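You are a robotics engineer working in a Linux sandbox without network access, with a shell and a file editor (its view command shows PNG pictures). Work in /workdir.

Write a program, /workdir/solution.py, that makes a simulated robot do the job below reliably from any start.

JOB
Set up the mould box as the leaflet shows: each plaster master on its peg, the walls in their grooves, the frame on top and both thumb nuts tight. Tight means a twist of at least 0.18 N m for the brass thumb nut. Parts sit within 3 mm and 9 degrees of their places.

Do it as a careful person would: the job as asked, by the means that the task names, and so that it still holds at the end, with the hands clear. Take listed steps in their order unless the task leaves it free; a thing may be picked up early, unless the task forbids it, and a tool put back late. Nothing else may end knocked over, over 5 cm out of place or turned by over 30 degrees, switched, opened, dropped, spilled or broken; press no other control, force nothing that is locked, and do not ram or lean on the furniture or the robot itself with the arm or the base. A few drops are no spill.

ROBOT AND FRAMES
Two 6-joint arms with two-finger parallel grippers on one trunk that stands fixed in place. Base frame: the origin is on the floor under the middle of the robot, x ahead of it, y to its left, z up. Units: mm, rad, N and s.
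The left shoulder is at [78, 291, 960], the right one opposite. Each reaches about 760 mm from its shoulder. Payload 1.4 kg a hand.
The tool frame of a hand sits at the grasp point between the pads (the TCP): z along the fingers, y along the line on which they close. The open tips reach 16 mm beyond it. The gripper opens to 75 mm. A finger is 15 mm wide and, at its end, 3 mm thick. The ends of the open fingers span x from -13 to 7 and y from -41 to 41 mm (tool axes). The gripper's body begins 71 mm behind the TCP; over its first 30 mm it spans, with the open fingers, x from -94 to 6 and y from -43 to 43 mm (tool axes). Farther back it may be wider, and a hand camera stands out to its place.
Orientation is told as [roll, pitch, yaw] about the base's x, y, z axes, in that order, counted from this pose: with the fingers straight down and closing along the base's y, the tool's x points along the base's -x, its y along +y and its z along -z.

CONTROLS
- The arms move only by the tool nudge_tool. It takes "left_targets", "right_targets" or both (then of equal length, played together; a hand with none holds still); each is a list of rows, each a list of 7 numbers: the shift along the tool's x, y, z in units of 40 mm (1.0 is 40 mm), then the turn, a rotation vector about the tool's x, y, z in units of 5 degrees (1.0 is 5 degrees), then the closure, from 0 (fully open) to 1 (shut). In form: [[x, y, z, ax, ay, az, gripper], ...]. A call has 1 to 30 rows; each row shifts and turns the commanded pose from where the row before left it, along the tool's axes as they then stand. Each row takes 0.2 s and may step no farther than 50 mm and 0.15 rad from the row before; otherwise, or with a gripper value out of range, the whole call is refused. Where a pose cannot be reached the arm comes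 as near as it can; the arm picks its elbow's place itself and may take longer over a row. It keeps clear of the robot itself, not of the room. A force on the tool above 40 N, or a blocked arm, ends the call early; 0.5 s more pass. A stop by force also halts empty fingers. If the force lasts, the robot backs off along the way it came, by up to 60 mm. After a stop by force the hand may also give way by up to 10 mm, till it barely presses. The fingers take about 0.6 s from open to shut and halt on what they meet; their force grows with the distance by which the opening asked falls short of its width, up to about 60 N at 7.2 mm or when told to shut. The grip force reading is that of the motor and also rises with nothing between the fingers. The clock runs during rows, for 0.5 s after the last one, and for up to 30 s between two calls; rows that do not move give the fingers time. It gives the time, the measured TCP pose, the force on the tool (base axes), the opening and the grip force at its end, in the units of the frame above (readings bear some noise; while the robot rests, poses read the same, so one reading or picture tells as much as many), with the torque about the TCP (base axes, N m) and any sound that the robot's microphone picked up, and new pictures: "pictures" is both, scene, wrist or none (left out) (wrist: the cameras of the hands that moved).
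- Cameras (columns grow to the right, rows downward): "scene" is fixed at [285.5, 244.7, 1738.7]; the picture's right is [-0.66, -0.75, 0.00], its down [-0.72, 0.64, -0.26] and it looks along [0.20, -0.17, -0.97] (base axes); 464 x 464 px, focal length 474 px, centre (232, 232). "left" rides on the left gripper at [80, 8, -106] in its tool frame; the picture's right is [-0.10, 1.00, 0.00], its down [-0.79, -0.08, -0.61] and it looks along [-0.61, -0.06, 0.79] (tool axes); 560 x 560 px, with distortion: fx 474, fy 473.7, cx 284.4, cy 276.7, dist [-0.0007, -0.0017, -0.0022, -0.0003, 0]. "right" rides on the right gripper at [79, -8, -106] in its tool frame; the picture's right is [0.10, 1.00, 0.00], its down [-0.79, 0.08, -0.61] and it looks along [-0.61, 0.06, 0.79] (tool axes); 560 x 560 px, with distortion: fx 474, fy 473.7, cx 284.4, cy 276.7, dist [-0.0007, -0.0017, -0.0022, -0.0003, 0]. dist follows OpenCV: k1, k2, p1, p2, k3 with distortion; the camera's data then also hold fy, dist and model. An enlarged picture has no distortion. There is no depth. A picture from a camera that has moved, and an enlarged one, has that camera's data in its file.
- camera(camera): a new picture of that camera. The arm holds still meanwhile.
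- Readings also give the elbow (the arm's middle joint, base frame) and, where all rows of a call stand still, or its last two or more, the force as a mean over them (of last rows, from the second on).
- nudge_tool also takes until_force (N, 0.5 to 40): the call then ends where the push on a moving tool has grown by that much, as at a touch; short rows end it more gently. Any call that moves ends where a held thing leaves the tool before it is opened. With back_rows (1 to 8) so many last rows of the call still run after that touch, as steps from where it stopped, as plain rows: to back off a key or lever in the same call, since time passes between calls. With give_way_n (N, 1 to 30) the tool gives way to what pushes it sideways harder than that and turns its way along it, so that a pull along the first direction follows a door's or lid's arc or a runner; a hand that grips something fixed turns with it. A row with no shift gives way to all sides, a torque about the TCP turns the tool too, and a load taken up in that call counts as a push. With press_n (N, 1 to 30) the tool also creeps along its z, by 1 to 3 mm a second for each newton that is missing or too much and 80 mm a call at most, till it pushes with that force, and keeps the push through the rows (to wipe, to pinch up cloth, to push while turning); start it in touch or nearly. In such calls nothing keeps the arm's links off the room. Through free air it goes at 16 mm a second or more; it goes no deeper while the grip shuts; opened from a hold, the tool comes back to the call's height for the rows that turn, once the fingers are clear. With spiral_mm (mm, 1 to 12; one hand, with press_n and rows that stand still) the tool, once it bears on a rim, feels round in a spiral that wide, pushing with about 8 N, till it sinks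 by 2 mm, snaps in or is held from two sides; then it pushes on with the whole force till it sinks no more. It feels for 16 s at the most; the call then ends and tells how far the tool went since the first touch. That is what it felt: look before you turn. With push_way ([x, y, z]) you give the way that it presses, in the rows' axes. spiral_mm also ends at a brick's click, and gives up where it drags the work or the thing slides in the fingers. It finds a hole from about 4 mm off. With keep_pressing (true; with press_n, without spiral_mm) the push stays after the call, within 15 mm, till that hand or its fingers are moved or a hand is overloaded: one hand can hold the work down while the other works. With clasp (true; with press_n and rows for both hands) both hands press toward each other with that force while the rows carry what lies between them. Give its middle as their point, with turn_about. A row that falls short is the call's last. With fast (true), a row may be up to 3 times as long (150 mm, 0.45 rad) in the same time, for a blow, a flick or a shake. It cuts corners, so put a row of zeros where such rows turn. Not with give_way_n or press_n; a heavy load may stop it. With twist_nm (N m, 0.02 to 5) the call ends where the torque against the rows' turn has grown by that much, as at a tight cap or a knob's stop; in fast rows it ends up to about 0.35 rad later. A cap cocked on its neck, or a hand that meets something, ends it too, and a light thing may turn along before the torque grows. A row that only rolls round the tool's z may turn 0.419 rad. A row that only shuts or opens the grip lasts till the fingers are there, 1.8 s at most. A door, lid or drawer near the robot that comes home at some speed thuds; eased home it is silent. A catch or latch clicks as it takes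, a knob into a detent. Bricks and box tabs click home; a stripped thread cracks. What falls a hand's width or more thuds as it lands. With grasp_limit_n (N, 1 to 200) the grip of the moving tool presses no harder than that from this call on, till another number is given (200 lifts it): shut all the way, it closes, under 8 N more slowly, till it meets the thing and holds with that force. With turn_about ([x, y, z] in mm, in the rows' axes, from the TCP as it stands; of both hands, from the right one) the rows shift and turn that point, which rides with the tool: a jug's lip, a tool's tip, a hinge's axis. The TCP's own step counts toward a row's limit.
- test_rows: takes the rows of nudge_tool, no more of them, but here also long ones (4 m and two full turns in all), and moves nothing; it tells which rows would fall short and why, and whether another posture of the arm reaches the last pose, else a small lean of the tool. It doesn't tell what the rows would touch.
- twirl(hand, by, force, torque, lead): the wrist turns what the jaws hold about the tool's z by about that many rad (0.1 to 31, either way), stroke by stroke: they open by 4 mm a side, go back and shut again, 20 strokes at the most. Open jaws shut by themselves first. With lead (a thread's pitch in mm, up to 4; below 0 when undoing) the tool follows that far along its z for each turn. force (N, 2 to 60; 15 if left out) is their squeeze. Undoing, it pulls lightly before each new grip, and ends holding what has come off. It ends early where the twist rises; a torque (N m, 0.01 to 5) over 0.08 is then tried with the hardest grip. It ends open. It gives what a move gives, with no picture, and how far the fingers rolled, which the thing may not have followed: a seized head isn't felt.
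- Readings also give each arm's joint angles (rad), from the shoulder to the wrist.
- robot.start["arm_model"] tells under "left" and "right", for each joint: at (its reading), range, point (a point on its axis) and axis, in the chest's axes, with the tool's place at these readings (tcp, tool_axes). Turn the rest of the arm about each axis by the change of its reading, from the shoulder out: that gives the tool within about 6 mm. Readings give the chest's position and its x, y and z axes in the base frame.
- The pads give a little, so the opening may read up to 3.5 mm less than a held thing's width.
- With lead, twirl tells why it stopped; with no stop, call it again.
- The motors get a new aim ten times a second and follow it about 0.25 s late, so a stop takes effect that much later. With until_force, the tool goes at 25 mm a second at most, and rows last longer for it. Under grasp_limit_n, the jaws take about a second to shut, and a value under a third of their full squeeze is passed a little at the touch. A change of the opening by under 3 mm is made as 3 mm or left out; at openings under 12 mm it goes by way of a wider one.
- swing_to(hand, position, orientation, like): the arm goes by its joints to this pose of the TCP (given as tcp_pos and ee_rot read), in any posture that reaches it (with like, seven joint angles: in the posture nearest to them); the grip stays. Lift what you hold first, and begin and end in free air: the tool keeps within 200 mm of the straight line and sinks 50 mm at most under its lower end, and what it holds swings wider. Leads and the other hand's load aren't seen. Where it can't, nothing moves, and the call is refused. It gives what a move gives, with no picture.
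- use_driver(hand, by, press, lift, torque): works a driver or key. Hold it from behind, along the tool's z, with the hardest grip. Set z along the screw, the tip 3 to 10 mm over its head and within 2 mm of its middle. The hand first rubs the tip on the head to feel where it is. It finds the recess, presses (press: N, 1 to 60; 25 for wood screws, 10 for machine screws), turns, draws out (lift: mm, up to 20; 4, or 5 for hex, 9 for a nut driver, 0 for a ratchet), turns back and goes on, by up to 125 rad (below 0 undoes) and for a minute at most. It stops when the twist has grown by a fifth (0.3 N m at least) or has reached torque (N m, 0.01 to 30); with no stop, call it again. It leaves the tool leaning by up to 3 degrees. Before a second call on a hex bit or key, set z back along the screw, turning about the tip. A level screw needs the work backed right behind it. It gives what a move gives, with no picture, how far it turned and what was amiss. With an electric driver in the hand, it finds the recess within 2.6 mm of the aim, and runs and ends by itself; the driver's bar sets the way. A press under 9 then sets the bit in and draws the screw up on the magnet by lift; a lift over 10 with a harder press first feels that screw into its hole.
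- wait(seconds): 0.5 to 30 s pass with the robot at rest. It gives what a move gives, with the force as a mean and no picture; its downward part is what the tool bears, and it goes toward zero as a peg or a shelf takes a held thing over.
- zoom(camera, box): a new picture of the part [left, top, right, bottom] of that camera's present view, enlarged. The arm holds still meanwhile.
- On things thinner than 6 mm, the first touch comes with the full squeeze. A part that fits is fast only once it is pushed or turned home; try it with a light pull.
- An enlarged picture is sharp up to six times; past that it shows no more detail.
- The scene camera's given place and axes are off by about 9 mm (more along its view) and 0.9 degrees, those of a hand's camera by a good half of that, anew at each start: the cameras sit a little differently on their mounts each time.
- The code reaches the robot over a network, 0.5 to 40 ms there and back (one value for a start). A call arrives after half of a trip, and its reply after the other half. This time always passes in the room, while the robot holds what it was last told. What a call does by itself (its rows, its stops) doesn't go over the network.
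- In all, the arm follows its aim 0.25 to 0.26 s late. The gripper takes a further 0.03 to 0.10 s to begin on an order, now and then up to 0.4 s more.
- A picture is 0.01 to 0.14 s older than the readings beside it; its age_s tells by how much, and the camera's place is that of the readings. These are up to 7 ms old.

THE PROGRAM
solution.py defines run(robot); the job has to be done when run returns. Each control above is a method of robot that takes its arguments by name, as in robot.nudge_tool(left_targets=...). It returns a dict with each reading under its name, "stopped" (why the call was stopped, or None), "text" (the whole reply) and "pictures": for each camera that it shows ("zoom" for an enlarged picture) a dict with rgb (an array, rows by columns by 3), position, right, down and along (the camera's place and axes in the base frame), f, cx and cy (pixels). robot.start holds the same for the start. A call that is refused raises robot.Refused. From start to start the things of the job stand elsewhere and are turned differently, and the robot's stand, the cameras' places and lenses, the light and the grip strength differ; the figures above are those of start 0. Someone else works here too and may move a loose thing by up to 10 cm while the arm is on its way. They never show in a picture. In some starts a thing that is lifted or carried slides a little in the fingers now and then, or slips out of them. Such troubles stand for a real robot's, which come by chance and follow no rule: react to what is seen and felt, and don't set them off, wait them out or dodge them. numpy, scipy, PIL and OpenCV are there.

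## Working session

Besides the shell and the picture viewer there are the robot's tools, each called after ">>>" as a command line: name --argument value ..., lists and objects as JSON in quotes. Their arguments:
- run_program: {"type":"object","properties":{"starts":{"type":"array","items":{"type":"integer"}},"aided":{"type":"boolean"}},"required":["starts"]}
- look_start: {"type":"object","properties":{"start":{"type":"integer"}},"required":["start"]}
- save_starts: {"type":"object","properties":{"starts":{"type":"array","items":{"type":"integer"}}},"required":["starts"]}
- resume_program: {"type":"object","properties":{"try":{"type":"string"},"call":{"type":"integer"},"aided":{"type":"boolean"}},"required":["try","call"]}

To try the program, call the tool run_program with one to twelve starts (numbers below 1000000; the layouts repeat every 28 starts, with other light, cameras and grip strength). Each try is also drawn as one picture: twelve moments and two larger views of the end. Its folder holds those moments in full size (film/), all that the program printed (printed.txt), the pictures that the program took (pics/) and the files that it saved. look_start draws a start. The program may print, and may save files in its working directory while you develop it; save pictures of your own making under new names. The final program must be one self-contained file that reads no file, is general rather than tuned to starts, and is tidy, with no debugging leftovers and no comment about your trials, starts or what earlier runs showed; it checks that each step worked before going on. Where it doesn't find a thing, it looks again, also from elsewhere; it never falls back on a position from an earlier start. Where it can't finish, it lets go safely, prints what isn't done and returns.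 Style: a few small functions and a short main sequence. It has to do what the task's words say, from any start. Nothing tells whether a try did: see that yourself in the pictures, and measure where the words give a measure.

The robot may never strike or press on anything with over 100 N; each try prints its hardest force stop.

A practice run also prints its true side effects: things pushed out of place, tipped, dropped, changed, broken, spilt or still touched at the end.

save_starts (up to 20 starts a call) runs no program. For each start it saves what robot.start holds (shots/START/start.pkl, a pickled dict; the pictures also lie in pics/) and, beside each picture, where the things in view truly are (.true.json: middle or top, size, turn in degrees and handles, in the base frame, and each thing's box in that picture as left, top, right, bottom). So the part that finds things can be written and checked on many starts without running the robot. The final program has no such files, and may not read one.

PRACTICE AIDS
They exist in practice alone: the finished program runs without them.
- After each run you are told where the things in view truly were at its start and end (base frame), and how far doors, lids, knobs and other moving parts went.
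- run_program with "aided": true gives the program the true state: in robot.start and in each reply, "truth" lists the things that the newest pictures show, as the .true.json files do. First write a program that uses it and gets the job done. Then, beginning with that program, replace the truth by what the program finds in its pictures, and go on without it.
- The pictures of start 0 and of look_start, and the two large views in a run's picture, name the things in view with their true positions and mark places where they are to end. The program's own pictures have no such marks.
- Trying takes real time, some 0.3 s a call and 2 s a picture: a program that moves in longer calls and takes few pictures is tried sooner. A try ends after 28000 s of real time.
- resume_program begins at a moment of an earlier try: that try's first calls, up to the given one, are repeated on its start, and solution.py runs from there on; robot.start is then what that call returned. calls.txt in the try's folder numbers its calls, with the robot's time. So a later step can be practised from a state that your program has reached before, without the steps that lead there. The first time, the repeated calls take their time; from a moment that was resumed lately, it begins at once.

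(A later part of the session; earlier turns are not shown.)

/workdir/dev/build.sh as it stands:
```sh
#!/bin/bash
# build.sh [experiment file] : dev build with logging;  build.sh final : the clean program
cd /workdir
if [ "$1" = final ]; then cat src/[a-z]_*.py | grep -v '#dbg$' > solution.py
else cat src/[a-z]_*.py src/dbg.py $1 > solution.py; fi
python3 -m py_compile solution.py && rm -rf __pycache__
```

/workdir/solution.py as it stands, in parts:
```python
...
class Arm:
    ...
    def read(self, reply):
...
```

```bash
cd /workdir; cat src/h_zz_fallen.py src/h_zzz_handover.py; 
```

```text
# ---------------------------------------------------------------- fallen things

EXTENTS = {WALL_BLOCK: (38, 13, 19), DOUBLE_STEP: (25, 25, 22), COLUMN: (21, 21, 24), FLOOR: (25, 25, 12), NUT: (27, 27, 15)}
UPRIGHT, UPSIDE_DOWN = [np.eye(4)], [spun(0, np.pi), spun(1, np.pi)]
ON_SIDE = [spun(axis, way * np.pi / 2) for axis in (0, 1) for way in (1, -1)]
FINE_STEPS = np.array(list(itertools.product(np.arange(-9, 10, 3.0), repeat=3)))
LAID = pose((0, 22, 3)) @ spun(0, np.pi / 2) @ HALF_TURNS
FACES = {wall: [(wall, np.eye(4), (0, 10, 19)), (slab(wall.size[0], 22), LAID[0], (0, 10, 20, 34, 48))] for wall in WALLS}
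FACES[FRAME] = [(FRAME, np.eye(4), (0, 8, 16, 32, 52, 62))]
TILTS = [np.eye(4), *(spun(axis, angle) for axis in (0, 1) for angle in (-0.6, -0.25, 0.25, 0.6))]
FREELY = (4, 4, 4, 0.2, 0.2, 0.2)


def corners_of(shape):
    return shape.middle + CORNERS * EXTENTS[shape] / 2


def pinches(bench, thing):
    """The ways to take a small thing across one of its axes, from all round it and at three depths."""
    points, axes = bench.points(thing), zip(EXTENTS[thing.shape], (spun(2, np.pi / 2), np.eye(4), spun(0, np.pi / 2)))
    for (width, axis), angle, flip, short in itertools.product(axes, np.arange(36) * np.pi / 18, (0, np.pi), (0, 4, 8)):
        held = pose(thing.shape.middle) @ axis @ spun(1, angle) @ spun(2, flip) @ pose(-PAD - UP * short)
        T = thing.T @ held
        for arm in bench.arms if T[2, 2] < -0.6 and abs(T[2, 1]) < 0.6 else ():
            cost = effort(arm, T, width + 12, points)
            if cost < HOPELESS:
                yield Plan(cost + short / 4 + 3 * abs(T[2, 1]), thing, arm, Grip(held, held, width, 16, 0), thing.T, None)


def postures(picks, rests):
    """The picks with each pose over a spot from which their thing comes to one of the rests."""
    for pick, rest, short in itertools.product(picks, rests, (0, -0.17, 0.17, -0.35, 0.35)):
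        shape, held = pick.thing.shape, pick.grip.held
        U = rest @ pose(R=rot(held[:3, 1] * short)) @ pose(-shape.middle)
        tool = U @ held
        if tool[2, 2] < -0.75 and abs(tool[2, 1]) < 0.3:
            lowest = min(at(U, corners_of(shape))[:, 2].min(), at(tool, TIPS)[:, 2].min() - 2)
            yield pick._replace(cost=pick.cost + 9 * abs(short) + 3 * (1 + tool[2, 2]), goal=raised(U, -lowest))


def righting_plan(bench, thing, picks):
    """The best way to put a small thing on a free spot: on its foot, or else where it can be tipped from its side."""
    points, goal = bench.points(thing), bench.plate.T @ bench.seat_for(thing)

    def with_tipping(plan):
        middle, yaw = (*plan.goal[:2, 3], TABLE + 12), np.arctan2(plan.goal[1, 2], plan.goal[0, 2])
        tools = [downward(middle, yaw + turn, lean) @ pose(-PAD) for turn, lean in ((np.pi, 0.7), (0, -0.6))]
        return plan._replace(cost=plan.cost + min(effort(arm, T, 45, points) for arm in bench.arms for T in tools))

    for rests in (UPRIGHT, ON_SIDE, UPSIDE_DOWN):
        plans = list(relays(bench, thing, goal, sorted(postures(picks, rests), key=lambda pick: pick.cost)[:12]))
        if plans:
            return cheapest(map(with_tipping, plans) if rests is ON_SIDE else plans)
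    return cheapest([])


def look_closely(bench, thing, point):
    """Pictures of a thing at a point from near by, from sides as different as the free hands reach."""
    points, solids, options, chosen = bench.points(), bench.solids(thing), [], []
    for arm, yaw, lean, back in itertools.product(bench.arms, np.arange(-6, 7) * 0.45, (0, 0.3, 0.6), (70, 120, 180)):
        T = downward(point, yaw, lean) @ pose(-UP * back)
        eye = (T @ arm.mount)[:3, 3]
        if not bench.load(arm) and arm.slack(T) > 10 and clearance(points, T, JAW) > 20:
            blocked = hidden(eye, point + CORNERS * 5, solids).mean()
            options.append((arm, T, (eye - point) / norm(eye - point), back / 300 + blocked + abs(lean - 0.3) / 5))
    for _ in range(min(4, len(options))):
        chosen.append(max(options, key=lambda o: min([norm(o[2] - c[2]) for c in chosen] + [0.8]) - o[3]))
    views = []
    for arm, T, _, _ in sorted(chosen, key=lambda o: (o[0].side, yaw_of(o[1]))):
        come_over(bench, arm, raised(T, -55))
        views.append(bench.look(arm))
    return views


def socket_shows(T, views, solids):
    """Above zero if a master's socket shows where pose T has it, below zero if it ought to but doesn't."""
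    points = at(T, np.c_[np.r_[ring(2, 8), ring(5.6, 8)], np.zeros(16)])
    facing = [v for v in views if (T[:3, 3] - v.T[:3, 3]) @ T[:3, 2] > 0.2 * norm(T[:3, 3] - v.T[:3, 3]) and v.shows(points, solids).all()]
    greys = [v.sample(v.rgb, v.project(points)).mean(1) for v in facing]
    return np.mean([min(1 - grey[:8].mean() / grey[8:].mean(), 0.4) - 0.15 for grey in greys] or [0])


def find_lying(shape, point, views, solids):
    """The pose and the score of a small thing that lies any way up near a point."""
    centred = pose(shape.middle)

    def refined(T):
        T, score = fit(shape, T, views, FREELY, 3, solids, T @ centred)
        sunk = max(TABLE - 2.5 - at(T, shape.edges[:, 0])[:, 2].min(), 0)
        return T, score - sunk / 10 + 0.03 * T[2, 2] + (shape is not NUT) * socket_shows(T, views, solids)

    poses = [pose(point) @ spun(2, yaw) @ spun(0, tilt) @ spun(2, turn) @ inv(centred)
             for tilt in np.arange(7) * np.pi / 6 for turn in np.arange(0, shape.period - 0.01, np.pi / 2)
             for yaw in np.arange(0, 2 * np.pi if 0 < tilt < 3 else min(shape.period, np.pi / 2), np.pi / 12)]
    likely = sorted((stands_out(shape, T, FINE_STEPS, views, solids) for T in poses), key=lambda found: -found[1])[:16]
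    T = best(refined(T) for T, _ in likely)[0]
    return best(refined(T @ centred @ rest @ inv(centred)) for rest in UPRIGHT + ON_SIDE + UPSIDE_DOWN)


def unexplained(bench, thing, view):
    """How much each pixel has a thing's colour, unless it shows a known thing of like colour."""
    red, _, blue = np.moveaxis(view.smooth, -1, 0)
    grey, yellow = view.smooth.min(2), (red - blue) / (red + blue + 14)
    if thing.shape is NUT:
        likeness, alike = (yellow - 0.38) / 0.17, (BRASS,)
    elif thing.shape.colours is BLUE:
        likeness, alike = (-yellow - 0.12) / 0.12, (BLUE,)
    else:
        mat = view.sample(grey, view.project(np.c_[view.lines[:, :2], np.full(len(view.lines), MAT)])) if len(view.lines) else 255
        likeness, alike = (grey / min(3 * np.median(mat), 250) - 0.62) / 0.38, (PLASTER, METAL)
    likeness = likeness.clip(0, 1).astype("f4")
    known = [at(t.T, middle + CORNERS * (half + 2)) for t in bench.things
             if t is not thing and t.found and any(t.shape.colours is c for c in alike) for middle, half in t.shape.boxes]
    for points in [bench.fixed, *known]:
        cv2.fillConvexPoly(likeness, cv2.convexHull(view.project(points).astype("i4")), 0)
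    return likeness


def colour_map(colours, z):
    """For each cell at height z, how well the views agree on a colour; they are given with their pictures of it."""
    points, total, weights = np.dstack([MAP, np.full(MAP.shape[:2], z)]), 0, 1e-6
    for view, colour in colours.items():
        pixels = view.project(points)
        weight = view.sample(view.clear, pixels) / norm(points - view.T[:3, 3]) ** 2
        total, weights = total + weight * view.sample(colour, pixels), weights + weight
    return total / weights


def likely_spots(bench, thing, views, allowed):
    """Points at which the views agree on a blob of a small thing's colour, on the table or on top of other things."""
    tops = np.full(MAP.shape[:2], TABLE)
    for t in (t for t in bench.things if t is not thing):
        for middle, half in t.shape.boxes:
            tops = np.maximum(tops, (at(t.T, middle)[2] + abs(t.T[2, :3]) @ half) * under(t.T, middle, half))
    heights, supports = TABLE + np.array([8, 15, 22, 29, 36, 45, 66]), cv2.dilate(tops, np.ones((9, 9)))
    colours, scores = {view: unexplained(bench, thing, view) for view in views}, []
    for z in heights:
        share = colour_map(colours, z)
        blob = cv2.GaussianBlur(share, (0, 0), 2.5) - cv2.GaussianBlur(share, (0, 0), 12)
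        scores.append(blob * allowed * (z > tops + 3) * (z < supports + 18))
    scores = np.array(scores)
    note("  spots", [(*(MAP[p] - [-12, 15]).round().tolist(), heights[scores[(..., *p)].argmax()].item(), round(scores[(..., *p)].max().item(), 2)) for p in peaks(scores.max(0), 3, 26)])  #dbg
    return [np.r_[MAP[p], heights[scores[(..., *p)].argmax()]] for p in peaks(scores.max(0), 3, 26) if scores[(..., *p)].max() > 0.08]


def fit_freely(bench, thing, T, views, reach):
    return fit(thing.shape, T, views, (8, 8, 8, 0.25, 0.25, 0.15), reach, bench.solids(thing), pose(at(T, thing.shape.middle)))


def likely_pose(bench, thing, views):
    """The pose of the frame or a wall that fits the views best: on the table or on other things, level or tilted."""
    colours, fits = {view: unexplained(bench, thing, view) for view in views}, []
    inner = np.concatenate([middle + (skin([0 * half, half]) * [0.8, 0.8, 0.8]) for middle, half in thing.shape.boxes])
    allowed = bench.anywhere() & ~covered([(t.shape, t.T) for t in bench.things if t is not thing and t.shape.colours is thing.shape.colours], 3)
    for shape, place, heights in FACES[thing.shape]:
        shares = (cv2.GaussianBlur(colour_map(colours, TABLE + z + shape.size[2]), (0, 0), thing.shape.size[1] / 2 + 5) for z in heights)
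        levels = [find_flat(shape, views, TABLE + z, allowed * share)[0][0] for z, share in zip(heights, shares)]
        for level, tilt in itertools.product(levels, TILTS):
            near, middle = nearest_views(views, level, 4), level @ pose(shape.middle)
            T, score = fit_freely(bench, thing, middle @ tilt @ inv(middle) @ level @ place, near, 8)
            share = np.mean([view.sample(colours[view], view.project(at(T, inner))) for view in near] or [0])
            fits.append((T, score * min(share + 0.3, 1)))
    FITS[:] = sorted(fits, key=lambda found: -found[1])  #dbg
    note("  likely", [(*(at(T, thing.shape.middle) - [-12.3, 15.3, 0]).round().tolist(), round(s, 2)) for T, s in FITS[:4]])  #dbg
    return best(fits)[0]


def inspect_large(bench, thing, views):
    """Finds how the frame or a wall lies, and makes sure from near by."""
    thing.put(likely_pose(bench, thing, views))
    views = look_closely(bench, thing, at(thing.T, thing.shape.middle)) + nearest_views(views, thing.T, 2)
    guesses = thing.T, likely_pose(bench, thing, views)
    T, score = best(fit_freely(bench, thing, U, views, 5) for guess in guesses for U in guess @ HALF_TURNS)
    lowest = at(T, thing.shape.skin)[:, 2].min()
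    thing.put(raised(T, max(TABLE - lowest, 0)) if score > SEEN else NOWHERE)
    note("INSPECT", thing.name, score, "tilt", np.degrees(np.arccos(T[2, 2])), at(T, thing.shape.middle) - [-12.3, 15.3, 0], lowest, versus(Thing(thing.name, thing.shape, T)))  #dbg
    for view in views: show(view, [(thing.shape, T)], bench.solids(thing))  #dbg


def inspect(bench, thing, spot):
    """Looks from near by how a small thing lies at a spot; tells whether it does."""
    views, solids = look_closely(bench, thing, spot), bench.solids(thing)
    spots = views and likely_spots(bench, thing, views, norm(MAP - spot[:2]) < 40)
    T, score = find_lying(thing.shape, spots[0], views, solids) if spots else (NOWHERE, 0)
    note("INSPECT", thing.name, spot, score, "tilt", np.degrees(np.arccos(T[2, 2])), at(T, thing.shape.middle) - [-12.3, 15.3, 0], versus(Thing(thing.name, thing.shape, T)))  #dbg
    for view in views: show(view, [(thing.shape, T)], solids)  #dbg
    if score > SEEN:
        thing.put(levelled(T, TABLE) if stands(T) else T)
    return score > SEEN


def stands(T):
    return T[2, 2] > 0.99 and T[2, 3] < TABLE + 2.5


def look_for_fallen(bench, views):
    """Looks closely for the parts that didn't show, and at those like the one that was handled last."""
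    for thing in bench.loose():
        if thing.base is None and (thing.shape is bench.handled or not thing.found):
            if thing.shape in SMALL_SHAPES:
                any(inspect(bench, thing, spot) for spot in likely_spots(bench, thing, views, bench.anywhere()))
            else:
                inspect_large(bench, thing, views)


def stand_up(bench, thing):
    """Tips a small thing from face to face till it stands on the table."""
    for tips in itertools.count():
        if not stands(thing.T):
            expect(inspect(bench, thing, at(thing.T, thing.shape.middle)), f"the {thing.name} rolled away", Lost)
        if stands(thing.T):
            return thing.put(levelled(thing.T, TABLE))
        expect(tips < 6, f"the {thing.name} will not stand upright")
        plan = relay_plan(bench, thing, bench.plate.T @ bench.seat_for(thing)) if thing.T[2, 2] > 0.95 else cheapest([])
        relay(bench, plan if plan.arm else righting_plan(bench, thing, list(pinches(bench, thing))))


# ---------------------------------------------------------------- raising a fallen wall

def edge_grips(wall):
    """Grips across the height of a wall that lies flat."""
    choices = itertools.product((-1, -0.5, 0, 0.5, 1), (0, np.pi), (0, 0.4, -0.4), ((-4, 0), (0.8, 0.5), (2.2, 2)))
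    grips = [grip((x * (wall.size[0] - 7), 0, z), yaw, 44, lean, cost + (x * x < 1) + 2 * abs(lean)) for x, yaw, lean, (z, cost) in choices]
    return [g._replace(T=inv(U) @ g.T, held=inv(U) @ g.T, extra=14.0) for U in LAID for g in grips]


EDGE_GRIPS = {wall: edge_grips(wall) for wall in WALLS}
TAKING_GRIPS = {**SEATING_GRIPS, SHORT_WALL: [grip((x, 0, 28), 0, 6, 0, abs(x) / 10) for x in (0, -6, -11)]}
HAND_ON_WALL = np.concatenate([np.linspace(a, b, 9) for solid in PALM + finger_solids(44, FINGER_BACK)
                               for a, b in itertools.combinations(solid, 2)])
MEETINGS = np.array([flat(x, y, yaw, 900) @ spun(0, roll) for x in (300, 340, 380) for y in (-30, 15, 60)
                     for yaw in np.arange(24) * np.pi / 12 for roll in (-0.9, -0.75, -0.6, 0.6, 0.75, 0.9)])


def lies(thing):
    return thing.shape in WALLS and thing.base is None and abs(thing.T[2, 1]) > 0.7


def edge_ways(bench, wall):
    """The ways to take a lying wall by its edges: square to it or, where it leans, with level fingers."""
    for T in (wall.T, wall.T @ pose(UP * 44) @ spun(1, np.pi)):
        lean = np.arctan(T[2, 2] / T[2, 1])
        level = inv(T) @ raised(T @ pose(UP * 22) @ spun(0, lean) @ pose(-UP * 22), -22 * abs(np.sin(lean)))
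        width = 44 * np.cos(lean) + 6 * abs(np.sin(lean))
        askew = [Grip(level @ g.T, level @ g.T, width, g.extra, g.cost + 4) for g in EDGE_GRIPS[wall.shape] if abs(lean) > 0.1]
        yield from ways(bench, wall, T, {wall.shape: EDGE_GRIPS[wall.shape] + askew})


def meeting(give, take):
    """The taker's plan with the wall at the pose at which both hands reach it best, each from its own side."""
    hand, tool = at(raised(give.grip.T, 900), HAND_ON_WALL), raised(take.grip.T, 900)
    room = min(clearance(hand, drawn_back(tool, way), width) for way, width in ((0, 26), (25, 26), (55, JAW)))
    costs = give.cost + take.cost + (8 * np.exp(-room / 4) if room > 4 else HOPELESS)
    for arm, tools in ((plan.arm, MEETINGS @ plan.grip.T) for plan in (give, take)):
        own_side = arm.side * (tools @ HAND_POINTS[:, 2])[:, 1] > 60
        costs = costs + reach_cost(arm, tools, MARGIN) + 4 * np.exp(-arm.slack(tools).clip(0) / 50) + HOPELESS * ~own_side
    return take._replace(cost=costs.min(), start=MEETINGS[costs.argmin()])


def take_over(bench, take):
    """Shuts the fingers on a wall that the other hand holds out; the look at its top tells which face is notched."""
    wall, arm = take.thing, take.arm
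    come_over(bench, arm, wall.T @ take.grip.T)
    view = bench.look(arm)
    turn = max(HALF_TURNS, key=lambda turn: bench.fit(wall, wall.T @ turn, [view], HELD_OUT, 6)[1])
    note("  notch", [round(bench.fit(wall, wall.T @ turn, [view], HELD_OUT, 6)[1], 2) for turn in HALF_TURNS])  #dbg
    held = grasp(bench, take._replace(start=wall.T), 45)
    wall.hold(arm.tool @ held @ turn, arm)


def hand_over(bench, give, take):
    """One hand lifts a wall by its edges and holds it out, the other takes it, and the empty hand withdraws."""
    wall, fixed = give.thing, bench.fixed
    note("HAND OVER", give.cost, take.cost, give.arm.name, give.grip.T[:3, 3], take.grip.T[:3, 3], take.start[:3, 3])  #dbg
    pick(bench, give)
    bench.carry(give.arm, take.start @ inv(wall.local))
    check_load(bench, give.arm, bench.look(give.arm))
    bench.fixed = np.r_[fixed, at(give.arm.tool, HAND_ON_WALL)]
    try:
        take_over(bench, take)
    finally:
        bench.fixed, empty = fixed, bench.other(wall.base)
        empty.ease()
        empty.grip(JAW)
        empty.go(drawn_back(empty.tool, 70), 12)
        bench.park(empty)
    check_load(bench, take.arm, bench.look(take.arm))


def raise_wall(bench, wall):
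    """Gets a wall that lies flat into a grip by its faces; where its ends aren't free, it is laid elsewhere first."""
    goal = bench.plate.T @ bench.seat_for(wall)
    for _ in range(2):
        gives = sorted((way for way in edge_ways(bench, wall) if way.cost < HOPELESS), key=lambda way: way.cost)[:30]
        takes = [take._replace(cost=min(take.cost, 6)) for take in ways(bench, wall, goal, TAKING_GRIPS, RELEASE)]
        pairs = [(give, meeting(give, take)) for give in gives for take in takes if take.arm is not give.arm]
        if cheapest(take for _, take in pairs).cost < HOPELESS + 5:
            return hand_over(bench, *min(pairs, key=lambda pair: pair[1].cost))
        relay(bench, cheapest(relays(bench, wall, goal, [give._replace(goal=U) for give in gives[:4] for U in LAID])))
    raise Lost(f"a fallen {wall.name} is out of reach")
```

```bash
cd /workdir; cat src/i_main.py src/dbg.py; cat dev/k.sh dev/o.py dev/lib.py dev/ed.py
```

```text
# ---------------------------------------------------------------- the job

MOST_TROUBLES, MOST_REPEATS = 12, 6


def relay(bench, plan):
    expect(plan.arm, "a part is out of reach", Lost)
    pick(bench, plan)
    put_down(bench, plan)


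def drag(bench, body, planner, plate=None):
    """Takes the small things out of a body's way and slides it."""
    plan, in_the_way = planner()
    for _ in range(6):
        if in_the_way:
            thing = min(in_the_way, key=lambda t: t.T[0, 3])
            goal = (plan.goal if body is bench.plate else bench.plate.T) @ bench.seat_for(thing)
            relay(bench, relay_plan(bench, thing, goal, [(body.shape, T) for T in slides(body.T, plan.goal)]))
            plan, in_the_way = planner()
    expect(plan.arm and not in_the_way, f"the {body.name} can't be moved")
    slide(bench, plan, body)


def slide_holder(bench, distance):
    before = bench.holder.T
    drag(bench, bench.holder, lambda: holder_plan(bench, distance))
    bench.pulled -= (inv(before) @ bench.holder.T)[1, 3]


def bring_plate(bench):
    """Slides the plate to where the hands reach it well, unless it stands there."""
    for _ in range(3):
        cost = seating_cost(bench, bench.plate.T, MARGIN / 2)
        if cost < bench.station_cost + 3 or cost < station_plan(bench)[0].cost + 0.5:
            bench.station_cost = min(cost, HOPELESS / 2)
            return
        drag(bench, bench.plate, lambda: station_plan(bench))


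def unblock(bench, thing):
    """Moves what keeps the hands from a thing."""
    def free_without(*others):
        return cheapest(ways(bench, thing, thing.T, FETCHING_GRIPS, without=others)).cost < HOPELESS

    near = sorted((t for t in bench.small() if t is not thing), key=lambda t: norm(gap(t.T, thing.T)[:2]))
    for count in (1, 2):
        if near and free_without(*near[:count]):
            goal = bench.plate.T @ bench.seat_for(near[0])
            return relay(bench, relay_plan(bench, near[0], goal, [(PLATE, thing.T), (HOLDER, thing.T)]))
    walls = bench.riders(bench.holder)
    expect(len(walls) > 1 and free_without(bench.holder, *walls, *near), f"the {thing.name} is out of reach", Lost)
    slide_holder(bench, -max(holder_too_far(bench), 60))


def fetch(bench, shape, seat):
    """Brings a part of this shape within reach of one grip from its seat, and returns that plan."""
    parts = [t for t in bench.loose(shape) if t.found]
    parts = [t for t in parts if t.base is None] or parts
    expect(parts, "a part can't be found", Lost)
    if shape is SHORT_WALL and len(parts) == 1 and parts[0].base is bench.holder and bench.pulled > 15:
        slide_holder(bench, bench.pulled)
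    if shape is SHORT_WALL and bench.pulled > 15:
        parts = [max(parts, key=lambda t: t.T[0, 3])]
    for _ in range(5):
        plan = cheapest(direct_plan(bench, t, bench.plate.T @ seat) for t in parts)
        if plan.cost < (HOPELESS if shape is FRAME else 5):
            break
        detour = relay_plan(bench, plan.thing, bench.plate.T @ seat)
        if holder_too_far(bench) > 25 and plan.thing.base is bench.holder:
            slide_holder(bench, -holder_too_far(bench))
        elif plan.cost > HOPELESS and not detour.arm:
            unblock(bench, plan.thing)
        elif plan.cost > HOPELESS or shape in SMALL_SHAPES and detour.cost < plan.cost:
            relay(bench, detour)
        else:
            break
    plan = cheapest(direct_plan(bench, t, bench.plate.T @ seat) for t in parts)
    expect(plan.cost < HOPELESS, f"the {plan.thing.name} is out of reach")
    return plan


def stand_load(bench, arm):
    """Puts what a hand holds on a free spot, the frame on its rest if it can, or else back where it was taken from."""
    thing = bench.load(arm)
    goal = bench.plate.T @ bench.seat_for(thing)
    held = held_plan(bench, arm, goal)._replace(cost=0, goal=np.eye(4))
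    if thing.shape in SMALL_SHAPES:
        plan = righting_plan(bench, thing, [held])
    else:
        laid = [held._replace(cost=HOPELESS, goal=U) for U in LAID if thing.shape in WALLS]
        plan = cheapest(relays(bench, thing, goal, [held, *laid]))
    on_rest = held_plan(bench, arm, raised(bench.rest.T, REST_TOP))
    if thing is bench.frame and on_rest.cost < HOPELESS:
        plan = on_rest
    put_down(bench, plan if plan.arm else held_plan(bench, arm, thing.source))


def clear_hand(bench, arm, keep_load):
    """Lifts a hand out of whatever it was doing, and stands a load that it may not keep."""
    thing = bench.load(arm)
    if thing and arm.width < thing.width - 3:
        thing.put(NOWHERE)
    if not bench.load(arm) and arm.width < JAW - 2:
        arm.ease()
        arm.grip(min(arm.width + 12, JAW))
    arm.go(raised(arm.tool, max(TABLE + 130 - arm.tool[2, 3], 0)), 14)
    if bench.load(arm) and not keep_load:
        stand_load(bench, arm)


def fill_seat(bench, shape, seat):
    """Seats the part that a hand still holds, or else fetches one."""
    for arm in filter(bench.load, bench.arms):
        plan = held_plan(bench, arm, bench.plate.T @ seat)
        if plan.thing.shape is shape and plan.cost < HOPELESS:
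            return seat_part(bench, plan, seat)
        stand_load(bench, arm)
    for wall in filter(lies, bench.loose()):
        return raise_wall(bench, wall)
    for thing in (t for t in bench.small() if t.base is None):
        stand_up(bench, thing)
    if not any(t.shape is LONG_WALL for t in bench.riders(bench.plate)):
        bring_plate(bench)
    plan = fetch(bench, shape, seat)
    pick(bench, plan)
    checkpoint(bench, "picked " + plan.thing.name)  #dbg
    seat_part(bench, plan, seat)


def assemble(bench):
    """Fills the seats in the leaflet's order and tightens the nuts."""
    while bench.open_seats():
        fill_seat(bench, *bench.open_seats()[0])
        checkpoint(bench, "seated")  #dbg
    tighten(bench)


def over_plate(bench, thing):
    return room_beside(PLATE, bench.plate.T, at(thing.T, thing.shape.skin)).min() < -2


def work(bench):
    """Assembles the box, beginning with a look round, and looks round again whenever a thing is lost."""
    failed_at, lost, repeats = [], True, 0
    while len(failed_at) < MOST_TROUBLES and repeats < MOST_REPEATS:
        try:
            for arm in bench.arms if failed_at else ():
                clear_hand(bench, arm, repeats % 2)
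            if lost:
                look_for_fallen(bench, bench.survey())
                lost = False
                checkpoint(bench, "survey")  #dbg
            if not any(t.base in bench.arms or over_plate(bench, t) for t in bench.loose()):
                keep_upright(bench, None)
            return assemble(bench)
        except bench.setbacks as trouble:
            note("TROUBLE", repr(trouble))  #dbg
            checkpoint(bench, "trouble")  #dbg
            print(f"Trying again: {trouble}.")
            failed_at.append(len(bench.open_seats()))
            repeats = failed_at.count(failed_at[-1])
            lost = lost or isinstance(trouble, Lost) or repeats > 1
            for arm in bench.arms:
                arm.failed.append(arm.sent_to)


def finish(bench):
    """Takes the hands away and tells what isn't done."""
    for arm in bench.arms:
        with contextlib.suppress(*bench.setbacks):
            clear_hand(bench, arm, False)
            bench.park(arm)
    undone = [f"the {t.name} is not in its place" for t in bench.loose()]
    undone += ["a thumb nut is not tight" for nut in bench.all_of(NUT) if nut.twist < TIGHT]
    print("Not done: " + "; ".join(undone) + "." if undone else "The mould box is set up.")


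def run(robot):
    robot = Spy(robot)  #dbg
    bench = Bench(robot)
    work(bench)
    finish(bench)
    note("END", robot.t)  #dbg
import pickle, time
np.set_printoptions(precision=1, suppress=True, linewidth=220)
_LOG = open("log.txt", "w")
_V = []
FITS = []
_MOVES = []
_ROBOT = []
def note(*a):
    f = lambda x: round(float(x), 2) if isinstance(x, (float, np.floating)) else "(" + ",".join("%g" % (round(float(v), 1) + 0) for v in x) + ")" if isinstance(x, np.ndarray) and x.ndim == 1 else x
    print("%d" % _ROBOT[0].calls if _ROBOT else "", *map(f, a), file=_LOG, flush=True)
def keep_view(arm, view, before, found):
    n = len(_V); _V.append(1); view.n = n
    cv2.imwrite(f"v{n:03d}.png", view.rgb[:, :, ::-1])
    pickle.dump(dict(K=view.K, dist=view.dist, T=view.T, name=arm.name, q=arm.q, width=arm.width, tool=arm.tool, mount=arm.mount, told=arm.told,
                     found=found is not None, truth=_ROBOT[0].truth if _ROBOT else None), open(f"v{n:03d}.pkl", "wb"))
    g = gap(before, view.T)
    if view.f < 500: note(" VIEW", n, "" if found else "NOGRID", gap(before @ inv(arm.mount), arm.tool)[:3])
class Spy:
    def __init__(s, robot):
        s.robot, s.calls, s.t, s.start, s.Refused = robot, 0, robot.start["t"], robot.start, robot.Refused
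        s.truth = robot.start.get("truth"); _ROBOT[:] = [s]
    def __getattr__(s, name):
        def call(**k):
            r = getattr(s.robot, name)(**k); s.calls += 1; s.t = r.get("t", s.t)
            if r.get("truth") and r.get("pictures"): s.truth = r["truth"]
            odd = [l for l in r["text"].split("\n") if not l.startswith(("left_", "right_", "t:", "chest", "head pan", "truth", "stops so far")) and "joints allow" not in l]
            if name not in ("camera", "zoom") and (odd or r.get("stopped")): note("TEXT", name, odd)
            return r
        return call
def truly(name, k=0):
    t = [t for t in _ROBOT[0].truth or [] if name in t["name"]]
    return t[k] if len(t) > k else None

import os, sys
def save(b, name):
    shapes = {id(v): k for k, v in globals().items() if isinstance(v, Shape)}
    ref = lambda o: None if o is None else o.name if isinstance(o, Arm) else b.things.index(o)
    st = dict(arms=[{k: v for k, v in a.__dict__.items() if k != "robot"} for a in b.arms],
              things=[(t.name, shapes[id(t.shape)], t.local, ref(t.base), {k: v for k, v in t.__dict__.items() if k not in ("name", "shape", "local", "base")}) for t in b.things],
              rest={k: v for k, v in b.__dict__.items() if isinstance(v, (np.ndarray, float))}, named={k: b.things.index(v) for k, v in b.__dict__.items() if isinstance(v, Thing)}, calls=_ROBOT[0].calls)
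    pickle.dump(st, open(f"ck_{_ROBOT[0].calls}.pkl", "wb")); note("CHECKPOINT", name); pickle.dump(_MOVES, open("moves.pkl", "wb"))
def restore(robot, path):
    st = pickle.load(open(path, "rb")); b = Bench.__new__(Bench); b.arms = []
    for d in st["arms"]:
        a = Arm.__new__(Arm); a.failed = []; a.sent_to = np.eye(4); a.lead, a.kick, a.idle_twists = 0.8 * STICTION, STICTION.copy(), [0.12]; a.__dict__.update(d); a.robot = robot; b.arms.append(a)
    b.arms = b.left, b.right = tuple(b.arms); b.pulled = 0.0; b.setbacks = (Trouble, robot.Refused) if robot else (Trouble,); b.surveys = 1; b.handled = None; b.__dict__.update(st["rest"])
    b.things = [Thing(n, globals()[s], T) for n, s, T, _, _ in st["things"]]
    for t, (*_, r, extra) in zip(b.things, st["things"]):
        t.base = None if r is None else getattr(b, r) if isinstance(r, str) else b.things[r]; t.__dict__.update(extra)
        if t.seat is not None: t.seat = next(s for sh, s in SEATS if sh is t.shape and np.allclose(s[:2], t.seat[:2]))
    for k, i in st["named"].items(): setattr(b, k, b.things[i])
    if robot: robot.calls = st["calls"]
    return b
def show(view, items, solids=()):
    pickle.dump([([k for k, v in globals().items() if v is sh][0], T, visible_edges(sh, T, view, solids)) for sh, T in items], open(f"o{view.n:03d}_{len(os.listdir('.'))}.pkl", "wb"))
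def versus(thing):
    key = {"plate": "plate", "long wall": "long mould", "short wall": "short mould", "column": "column", "frame": "clamping"}.get(thing.name, thing.name)
    c = [t for t in _ROBOT[0].truth or [] if key in t["name"] and "centre" in t]
    if not c: return "-"
    mid = at(thing.T, [0, 0, thing.shape.size[2] / 2]) - [-12.3, 15.3, 0]
    t = min(c, key=lambda t: norm(mid - t["centre"]))
    return "T[%.1f,%.1f,%.1f y%.0f t%s]" % (*(mid - t["centre"]), np.degrees(wrap(yaw_of(thing.T) - np.radians(t.get("yaw", 0)), thing.shape.period)), t.get("tilt"))
def here(): return os.getcwd().split("start")[-1].split("_")[0]
def checkpoint(b,name): save(b,name)
def nutline(b,arm,thing,turned,tag):
    if not _ROBOT[0].truth: return
    t=min([t for t in _ROBOT[0].truth if 'nut' in t['name']],key=lambda t:norm(np.subtract(t['centre'],at(b.plate.T@turned,[0,0,7]))));p=truly('plate')
    note(tag,'nut',t['centre'],t['yaw'],'tilt',t['tilt'],t['foot_top_z'],'plate',p and (p['centre'][:2],p['yaw']),'tool',gap(b.plate.T@turned,arm.tool)[:3],'q5',arm.q[5],'F',arm.push[:3],'Mz %.2f'%arm.push[5],'t',_ROBOT[0].t)
#!/bin/bash
# k.sh run [from to] : key lines, or all lines between two calls
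d=$(ls -d /workdir/runs/$1* | head -1)
if [ -z "$2" ]; then grep -E "GRASP|TRY|SITS|STRAIGHT|TROUBLE|TEXT|STOP|SLID|stuck|unseen|slid;|NOGRID|NUT|RECOVER" $d/log.txt | grep -v "head pan" | cut -c1-${W:-150}
else awk -v a=$2 -v b=$3 '$1>=a && $1<=b' $d/log.txt | grep -v -E "${X:-pulse|CHECK|head pan}" | cut -c1-${W:-150}; fi
# o.py run cols size n[:k[:which]] ... : views with the fitted edges; k = enlargement round fit number which
exec(open('/workdir/dev/lib.py').read())
R=glob.glob('/workdir/runs/'+sys.argv[1])[0];S=int(sys.argv[3]);ims=[]
for a in sys.argv[4:]:
    n,k,w=(a.split(':')+['1','-1'][len(a.split(':'))-1:])[:3];n,k,w=int(n),float(k),int(w);v=load(R,n)
    it=[x for f in sorted(glob.glob(f'{R}/o{n:03d}_*.pkl'),key=lambda f:int(f.split('_')[-1][:-4])) for x in pickle.load(open(f,'rb'))]
    P=[v.project(at(T,globals()[s].edges[m[:len(globals()[s].edges)] if len(m)==len(globals()[s].edges) else slice(None),0])) for s,T,m in it]
    b=int(560/k);c=np.median(P[w],0) if P and len(P[w]) else np.array([280,200]);o=(c-b/2).astype(int).clip(0,560-b)
    im=cv2.resize(v.rgb[o[1]:o[1]+b,o[0]:o[0]+b,::-1],(S,S),interpolation=cv2.INTER_CUBIC if S>b else cv2.INTER_AREA)
    for j,p in enumerate(P):
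        for q in (p-o+.5)*S/b-.5: cv2.circle(im,tuple((q*16).round().astype(int).tolist()),12,[(0,0,255),(0,255,0),(255,0,255),(0,255,255)][j%4],-1,cv2.LINE_AA,4)
    cv2.putText(im,str(n),(4,16),0,.55,(0,255,255),1);ims.append(im)
tile(ims,int(sys.argv[2]))
import sys,glob,pickle,cv2,numpy as np,os,time
exec(''.join(open(f).read() for f in sorted(glob.glob('/workdir/src/[a-z]_*.py'))))
np.set_printoptions(precision=2, suppress=True, linewidth=200)
def note(*a): pass
def middle_of(s): return s.middle
def versus(*a): return ""
def load(R,n):
    d=pickle.load(open(f'{R}/v{n:03d}.pkl','rb'));K=d['K'];T=d['T']
    v=View(dict(rgb=cv2.imread(f'{R}/v{n:03d}.png')[:,:,::-1].copy(),f=K[0,0],fy=K[1,1],cx=K[0,2]+.5,cy=K[1,2]+.5,dist=d['dist'],position=T[:3,3],right=T[:3,0],down=T[:3,1],along=T[:3,2]))
    v.d=d;v.n=n;v.width=d['width'];return v
def tri(obs):
    A=np.zeros((3,3));b=np.zeros(3);L=[]
    for v,p in obs:
        d=v.T[:3,:3]@v.rays([p])[0];d/=norm(d);M=np.eye(3)-np.outer(d,d);A+=M;b+=M@v.T[:3,3];L.append((M,v.T[:3,3]))
    X=np.linalg.solve(A,b);return X,np.array([norm(M@(X-c)) for M,c in L])
def rect(v,T,x0,x1,y0,y1,s):
    X,Y=np.meshgrid(np.arange(x0,x1,1/s),np.arange(y1,y0,-1/s))
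    P=at(T,np.stack([X,Y,0*X],-1));u=v.project(P)
    return cv2.remap(v.rgb,u.astype('f4'),None,cv2.INTER_CUBIC)[:,:,::-1].copy()
sys.path.insert(0,'/workdir/dev')
from pl import *

def overlay(v,items,solids=(),box=None,k=1):
    im=v.rgb[:,:,::-1].copy();o=np.zeros(2)
    if box is not None:
        o=np.array(box[:2]).astype(int).clip(0,560-box[2]);im=im[o[1]:o[1]+box[2],o[0]:o[0]+box[2]]
    im=cv2.resize(im,None,fx=k,fy=k,interpolation=cv2.INTER_CUBIC)
    for sh,T in items:
        for q in (v.project(at(T,sh.edges[visible_edges(sh,T,v,solids),0]))-o+.5)*k-.5: cv2.circle(im,tuple((q*16).round().astype(int).tolist()),10,(0,0,255),-1,cv2.LINE_AA,4)
    return im
def dbg_funcs():
    src=open('/workdir/src/dbg.py').read();a=src.index('def restore');b=src.index('def show')
    exec(src[a:b],globals())
dbg_funcs();_MOVES=[]
def sub(path,old,new):
    path='/workdir/src/'+path;s=open(path).read();assert s.count(old)>=1,(path,old);open(path,'w').write(s.replace(old,new))
def between(path,a,b,new):
    path='/workdir/src/'+path;s=open(path).read();i=s.index(a);j=s.index(b,i+1) if b else len(s);open(path,'w').write(s[:i]+new+s[j:])
```

```bash
cd /workdir; cat > dev/check.py <<'E'
# undefined and unused names, long lines in solution.py
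import ast,builtins,symtable,re
src=open('/workdir/solution.py').read();tree=ast.parse(src)
top=symtable.symtable(src,'s','exec');defined={s.get_name() for s in top.get_symbols() if s.is_assigned() or s.is_imported() or s.is_namespace()}
used=set()
def walk(t):
    for s in t.get_symbols():
        if s.is_global() and s.is_referenced():
            used.add(s.get_name())
            if s.get_name() not in defined and not hasattr(builtins,s.get_name()): print('UNDEFINED',s.get_name(),t.get_name(),t.get_lineno())
        elif t.get_type()=='function' and s.is_local() and not s.is_referenced() and not s.is_parameter() and s.get_name()!='_' and not any(s.get_name() in [x.get_name() for x in c.get_symbols()] for c in allc(t)): print('unused local',s.get_name(),t.get_name())
        elif t.get_type()=='function' and s.is_parameter() and not s.is_referenced() and not s.get_name().startswith('.') and not any(s.get_name() in [x.get_name() for x in c.get_symbols()] for c in allc(t)): print('unused param',s.get_name(),t.get_name())
    for c in t.get_children(): walk(c)
def allc(t):
    for c in t.get_children():
        yield c;yield from allc(c)
walk(top);used|={s.get_name() for s in top.get_symbols() if s.is_referenced()}
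print('unused globals',sorted(defined-used))
attrs={n.attr for n in ast.walk(tree) if isinstance(n,ast.Attribute) and isinstance(n.ctx,ast.Load)}
for c in tree.body:
    if isinstance(c,ast.ClassDef):
        for f in c.body:
            if isinstance(f,ast.FunctionDef) and f.name not in attrs and f.name!='__init__': print('unused method',c.name,f.name)
print('unread attrs',{n.attr for n in ast.walk(tree) if isinstance(n,ast.Attribute) and isinstance(n.ctx,ast.Store)}-attrs)
L=src.split('\n');print(len(L),'lines; >120:',sum(len(l)>120 for l in L),'>130:',sum(len(l)>130 for l in L),'>140:',sum(len(l)>140 for l in L))
E
dev/build.sh final; python3 dev/check.py; grep -n -E "INSPECT|GRASP|TROUBLE" runs/046_start73*/log.txt | tail -30; grep -n " VIEW 16[89]\| VIEW 17[01]\| VIEW 18[5-8]" runs/046_start73*/log.txt; ls runs/046_start73*/ck_* | tail -20
```

```text
unused param pose_of jacobian
unused param mount hide_hand
unused param self sample
unused param good count_lines
unused local line count_lines
unused param out segment
unused param first segment
unused param second segment
unused param high lid
unused param high flanks
unused param low flanks
unused param facing bore
unused param step skin
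unused param width finger_solids
unused local levels finger_solids
unused local s finger_solids
unused local inner finger_solids
unused param views fit
unused local shape true_mount
unused local score calibrate
unused param margin covered
unused local lines find_mat
unused local turned find_flat
unused local points tints
unused param solids find_small
unused local circle find_small
unused local blue find_small
unused local fits find_small
unused local rows find_small
unused local strip lettering
unused local studs lettering
unused param shapes all_of
unused param self open_seats
unused param body riders
unused param without points
unused param without solids
unused local points carry
unused param without free_cells
unused local cells find_frame
unused param views missing
unused param low small_grips
unused param high small_grips
unused param arm least_reach_cost
unused param T least_reach_cost
unused param g least_reach_cost
unused param margin least_reach_cost
unused param arm stroke_share
unused param nuts stroke_share
unused param margin stroke_share
unused local seat seating_cost
unused local start seating_cost
unused local relay seating_cost
unused param T slid_poses
unused local ahead slid_poses
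unused local turned slid_poses
unused param arm round_nut
unused param nut round_nut
unused param dz round_nut
unused local middle with_tipping
unused local yaw with_tipping
unused param solids socket_shows
unused local points socket_shows
unused param point find_lying
unused local alike unexplained
unused local inner likely_pose
unused local allowed likely_pose
unused param wall edge_grips
unused local grips edge_grips
unused local level edge_ways
unused local width edge_ways
unused local takes raise_wall
unused param plate drag
unused globals ['FRAME_TOP', 'edge_grips', 'run', 'slab']
unused method View ground
unread attrs set()
2330 lines; >120: 62 >130: 16 >140: 3
1785:1667 GRASP double step left cost 12.41 at (307.4,383) lean 1.05 to (326.7,359.5)
1822:1702 INSPECT double step (327,357.5,754.6) 0.99 tilt 139.09 (342.7,341.3,748.8) T[-1.3,-0.7,0.8 y178 t139]
1823:1702 TROUBLE the double step will not stand upright
1890:1777 INSPECT double step (330,350,748) 0.94 tilt 138.99 (342.6,341.4,748.8) T[-1.4,-0.6,0.8 y179 t139]
1901:1789 INSPECT double step (330.3,356.7,748.8) 0.96 tilt 138.82 (342.6,341.4,748.8) T[-1.4,-0.6,0.8 y179 t139]
1902:1789 GRASP double step left cost 3.67 at (333.1,350) lean 1.75 to (331.8,345.7)
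1939:1824 INSPECT double step (324.4,355.6,752.5) 0.84 tilt 89.67 (336.9,339.5,752.2) T[-1.1,-1.5,-0.8 y140 t90]
1940:1824 GRASP double step left cost 16.02 at (320.8,365.1) lean 1.05 to (326.7,375.5)
1977:1858 INSPECT double step (326.9,374.4,754.6) 1.01 tilt 138.99 (340.2,356.3,748.8) T[-0.8,-0.7,0.8 y179 t139]
1978:1858 GRASP double step left cost 3.61 at (330.6,364.9) lean 1.75 to (331.8,361.7)
2015:1893 INSPECT double step (327.4,371.2,752.5) 0.83 tilt 89.65 (339.3,355.3,752.1) T[-0.7,-1.7,-0.9 y159 t90]
2016:1893 GRASP double step left cost 12.21 at (322.9,380.9) lean 1.05 to (326.7,391.5)
2054:1928 INSPECT double step (328.2,390.2,754.6) 0.99 tilt 138.79 (341.1,373,748.9) T[-0.9,-1.0,0.9 y179 t139]
2055:1928 GRASP double step left cost 3.59 at (331.5,381.6) lean 1.75 to (331.8,377.7)
2095:1965 INSPECT double step (326.5,386.1,752.5) 0.83 tilt 89.55 (337.7,372.6,752.2) T[-1.3,-1.4,-0.8 y138 t90]
2096:1965 GRASP double step left cost 9.42 at (321.7,398.2) lean 1.05 to (326.7,391.5)
2123:1986 TROUBLE the left hand lost its load or met something
2189:2062 INSPECT double step (248,134,748) 0.74 tilt 2.56 (260.5,118.1,751.4) T[-82.5,-258.9,3.4 y43 t139]
2200:2074 INSPECT floor square (326,390,755) 0.97 tilt 139.39 (342.4,372.6,752.5) T[80.4,253.6,6.5 y-44 t0]
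2211:2087 INSPECT floor square (330.1,387.9,752.5) 0.96 tilt 139.7 (342.4,372.6,752.4) T[80.4,253.6,6.4 y-43 t0]
2212:2087 GRASP floor square left cost 3.7 at (331.4,384.2) lean 1.75 to (330.1,382.4)
2248:2121 INSPECT floor square (325.6,386.4,752.5) 0.82 tilt 92.27 (337.8,371.5,753.4) T[75.8,252.5,7.4 y39 t0]
2249:2121 GRASP floor square left cost 6.08 at (327.5,381.2) lean 0.87 to (280,387)
2285:2154 INSPECT floor square (280.6,386.6,749.2) 0.79 tilt 92.82 (293.3,360.2,749.6) T[31.3,241.2,3.6 y37 t0]
2286:2154 GRASP floor square left cost 5.83 at (280.5,381.5) lean 0.87 to (280,389)
2331:2192 INSPECT floor square (277.3,383.1,749.2) 0.96 tilt 139.92 (289.9,379.2,752.4) T[27.9,260.2,6.4 y31 t0]
2332:2192 GRASP floor square left cost 3.73 at (277.9,390.7) lean 1.92 to (280,382)
2372:2229 INSPECT floor square (274.8,388,752.5) 0.86 tilt 92.76 (287.3,372.9,753.2) T[25.3,253.9,7.2 y20 t0]
2373:2229 GRASP floor square left cost 5.62 at (274.9,382.2) lean 0.87 to (280,387)
2381:2234 TROUBLE the left hand lost its load or met something
700:624  VIEW 168  (-1.7,-1.6,0.3)
702:627  VIEW 169  (-0.2,0.4,0.1)
704:630  VIEW 170  (-1.3,-0.2,-0.3)
706:633  VIEW 171  (1.4,-1.4,0.3)
762:679  VIEW 185  (-0.2,0,-0.5)
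765:682  VIEW 186  (-0.9,1.1,0.6)
768:684  VIEW 187  (0,-0.3,0.4)
775:692  VIEW 188  (0.2,0.8,-0.4)
runs/046_start73/ck_1099.pkl
runs/046_start73/ck_1174.pkl
runs/046_start73/ck_1406.pkl
runs/046_start73/ck_1481.pkl
runs/046_start73/ck_1702.pkl
runs/046_start73/ck_1777.pkl
runs/046_start73/ck_187.pkl
runs/046_start73/ck_1986.pkl
runs/046_start73/ck_2074.pkl
runs/046_start73/ck_2234.pkl
runs/046_start73/ck_321.pkl
runs/046_start73/ck_399.pkl
runs/046_start73/ck_460.pkl
runs/046_start73/ck_479.pkl
runs/046_start73/ck_495.pkl
runs/046_start73/ck_504.pkl
runs/046_start73/ck_583.pkl
runs/046_start73/ck_62.pkl
runs/046_start73/ck_803.pkl
runs/046_start73/ck_878.pkl
```

```bash
cd /workdir; python3 - <<'E'
s=open('dev/check.py').read()
a=s.index("top=symtable");b=s.index("attrs={")
s=s[:a]+'''def stores(n): return {x.id for x in ast.walk(n) if isinstance(x,ast.Name) and not isinstance(x.ctx,ast.Load)}|{x.arg for x in ast.walk(n) if isinstance(x,ast.arg)}|{x.name for x in ast.walk(n) if isinstance(x,(ast.FunctionDef,ast.ExceptHandler)) and x is not n}
def loads(n): return {x.id for x in ast.walk(n) if isinstance(x,ast.Name) and isinstance(x.ctx,ast.Load)}
defined=set();funcs=[]
for n in tree.body:
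    if isinstance(n,(ast.Import,ast.ImportFrom)): defined|={(a.asname or a.name) for a in n.names}
    elif isinstance(n,ast.FunctionDef): defined.add(n.name);funcs.append(n)
    elif isinstance(n,ast.ClassDef): defined.add(n.name);funcs+=[f for f in n.body if isinstance(f,ast.FunctionDef)]
    elif isinstance(n,ast.Assign):
        for t in n.targets: defined|=stores(t)
for f in funcs:
    for u in loads(f)-stores(f)-defined-set(dir(builtins)): print('UNDEFINED',u,f.name)
    for u in stores(f)-loads(f)-{'_'}: print('unused',u,f.name)
    for u in stores(f)&defined: print('shadows',u,f.name)
    if f.end_lineno-f.lineno>27: print('long',f.name,f.end_lineno-f.lineno)
print('unused globals',sorted(defined-loads(tree)))
'''+s[b:]
open('dev/check.py','w').write(s)
E
python3 dev/check.py; grep -n -E "INSPECT|GRASP|TROUBLE|CHECKP" runs/046_start73*/log.txt | head -40 | tail -28; grep -n "INSPECT" runs/04[3-7]*/log.txt | grep -v wall | grep -v frame | wc -l; ls dev/t3*.py; grep -l find_lying dev/*.py
```

```text
unused self sample
long line_bits 29
shadows best edge_misses
long fit 28
unused score calibrate
shadows best matches
shadows turns matches
shadows turns find_flat
shadows pick direct_plan
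shadows pick relays
shadows pick relay_plan
shadows relay seating_cost
shadows turns slid_poses
shadows ways slid_poses
shadows turns fit_load
shadows run widest_stroke
shadows turns screw
shadows turns tighten
shadows pick postures
shadows pick righting_plan
unused plate drag
unused globals []
unused method View ground
unread attrs set()
2330 lines; >120: 62 >130: 16 >140: 3
304:254 GRASP floor square right cost 5.03 at (231.5,34.2) lean 0.25 to (232,52)
330:274 GRASP floor square right cost 2.18 at (231.8,52.2) lean 0.25 to (248,132)
356:294 GRASP column left cost 20.7 at (304,75.6) lean 0.0 to (312,100)
388:321 TROUBLE the plate can't be moved
389:321 CHECKPOINT trouble
458:399 INSPECT column (314,94,755) 0.96 tilt 0.05 (324.9,84.6,752.4) T[-1.1,-1.4,0.4 y-9 t0]
459:399 CHECKPOINT survey
460:399 GRASP double step right cost 1.51 at (345.4,-22.3) lean 0.0 to (248,52)
486:420 GRASP plate left cost 4.16 at (463.9,32.6) lean 0.0 to (320,-20)
509:443 GRASP wall block left cost 2.71 at (253.6,228.5) lean 0.0 to (294.5,-16.2)
530:460 CHECKPOINT picked wall block
561:479 CHECKPOINT seated
562:479 GRASP double step right cost 3.16 at (250.4,54) lean 0.0 to (337.4,16.9)
582:495 CHECKPOINT picked double step
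590:504 TROUBLE dropped on purpose
591:504 CHECKPOINT trouble
658:583 INSPECT double step (256,60,748) 1.0 tilt 138.56 (264.7,50.8,748.7) T[-1.3,-1.2,0.7 y-179 t139]
659:583 CHECKPOINT survey
671:600 INSPECT double step (252.4,66.1,748.7) 0.98 tilt 138.67 (264.7,50.7,748.7) T[-1.3,-1.3,0.7 y-180 t139]
672:600 GRASP double step left cost 6.32 at (256.7,60.2) lean 2.27 to (280,329)
708:633 INSPECT double step (284.6,337,752.5) 0.93 tilt 88.19 (297.1,322.3,752.1) T[-0.9,-0.7,-0.9 y-89 t90]
709:633 GRASP double step left cost 5.74 at (284.4,348.6) lean 0.87 to (295.1,357.6)
744:665 INSPECT double step (294.3,354.2,753) 1.04 tilt 139.13 (309.1,334.4,748.5) T[-0.9,-1.6,0.5 y179 t139]
745:665 GRASP double step left cost 3.86 at (300.5,343.5) lean 1.75 to (299.8,345.7)
783:701 INSPECT double step (293.2,355.3,752.5) 0.91 tilt 85.08 (305.6,339.2,752) T[-0.4,-1.8,-1.0 y-177 t90]
784:701 GRASP double step left cost 8.71 at (289.4,364.8) lean 1.05 to (294.7,375.5)
819:733 INSPECT double step (293,370.6,754.6) 1.06 tilt 139.44 (306.1,353.3,748.6) T[-0.9,-0.7,0.6 y179 t139]
820:733 GRASP double step left cost 3.62 at (296.4,361.9) lean 1.75 to (299.8,361.7)
90
dev/t3.py
dev/t30.py
dev/t31.py
dev/t32.py
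dev/t33.py
dev/t34.py
dev/t35.py
dev/t36.py
dev/t37.py
dev/t38.py
```

```bash
cd /workdir; cat dev/pl.py | head -30; python3 dev/o.py 046_start73* 4 380 168:4 169:4 170:4 171:4 185:4 186:4 187:4 188:4
```

```text
import numpy as np,cv2
def jet(c,lo=None,hi=None):
    c=np.asarray(c,float);lo=c.min() if lo is None else lo;hi=c.max() if hi is None else hi
    return cv2.applyColorMap((np.clip((c-lo)/(hi-lo+1e-9),0,1)*255).astype('u1')[:,None],cv2.COLORMAP_JET)[:,0]
def scat(x,y,c=None,yl=None,xl=None,W=560,H=400,title='',r=1,line=False):
    x=np.asarray(x,float);y=np.asarray(y,float)
    im=np.full((H,W,3),255,'u1');xl=xl or (x.min(),x.max()+1e-9);yl=yl or (y.min(),y.max()+1e-9)
    U=lambda x:40+(x-xl[0])/(xl[1]-xl[0])*(W-50);V=lambda y:H-20-(y-yl[0])/(yl[1]-yl[0])*(H-40)
    for t in np.linspace(*xl,6): cv2.line(im,(int(U(t)),20),(int(U(t)),H-20),(220,220,220));cv2.putText(im,'%.4g'%t,(int(U(t))-15,H-5),0,.4,(0,0,0))
    for t in np.linspace(*yl,5): cv2.line(im,(40,int(V(t))),(W-10,int(V(t))),(220,220,220));cv2.putText(im,'%.3g'%t,(0,int(V(t))+4),0,.4,(0,0,0))
    col=jet(c) if c is not None else np.zeros((len(x),3))
    if line: cv2.polylines(im,[np.c_[U(x),V(y)].astype(int)],False,(170,170,170))
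    for a,b,k in zip(U(x),V(y),col): cv2.circle(im,(int(a),int(b)),r-1 if r==1 else r,tuple(int(v) for v in k),-1)
    cv2.putText(im,title,(45,14),0,.5,(0,0,0))
    return im
def tile(ims,cols,path='v/a.png'):
    H=max(i.shape[0] for i in ims);W=max(i.shape[1] for i in ims)
    ims=[cv2.copyMakeBorder(np.ascontiguousarray(i),0,H-i.shape[0],0,W-i.shape[1],0) for i in ims]
    while len(ims)%cols: ims.append(np.zeros_like(ims[0]))
    cv2.imwrite(path,np.vstack([np.hstack(ims[i:i+cols]) for i in range(0,len(ims),cols)]))
```

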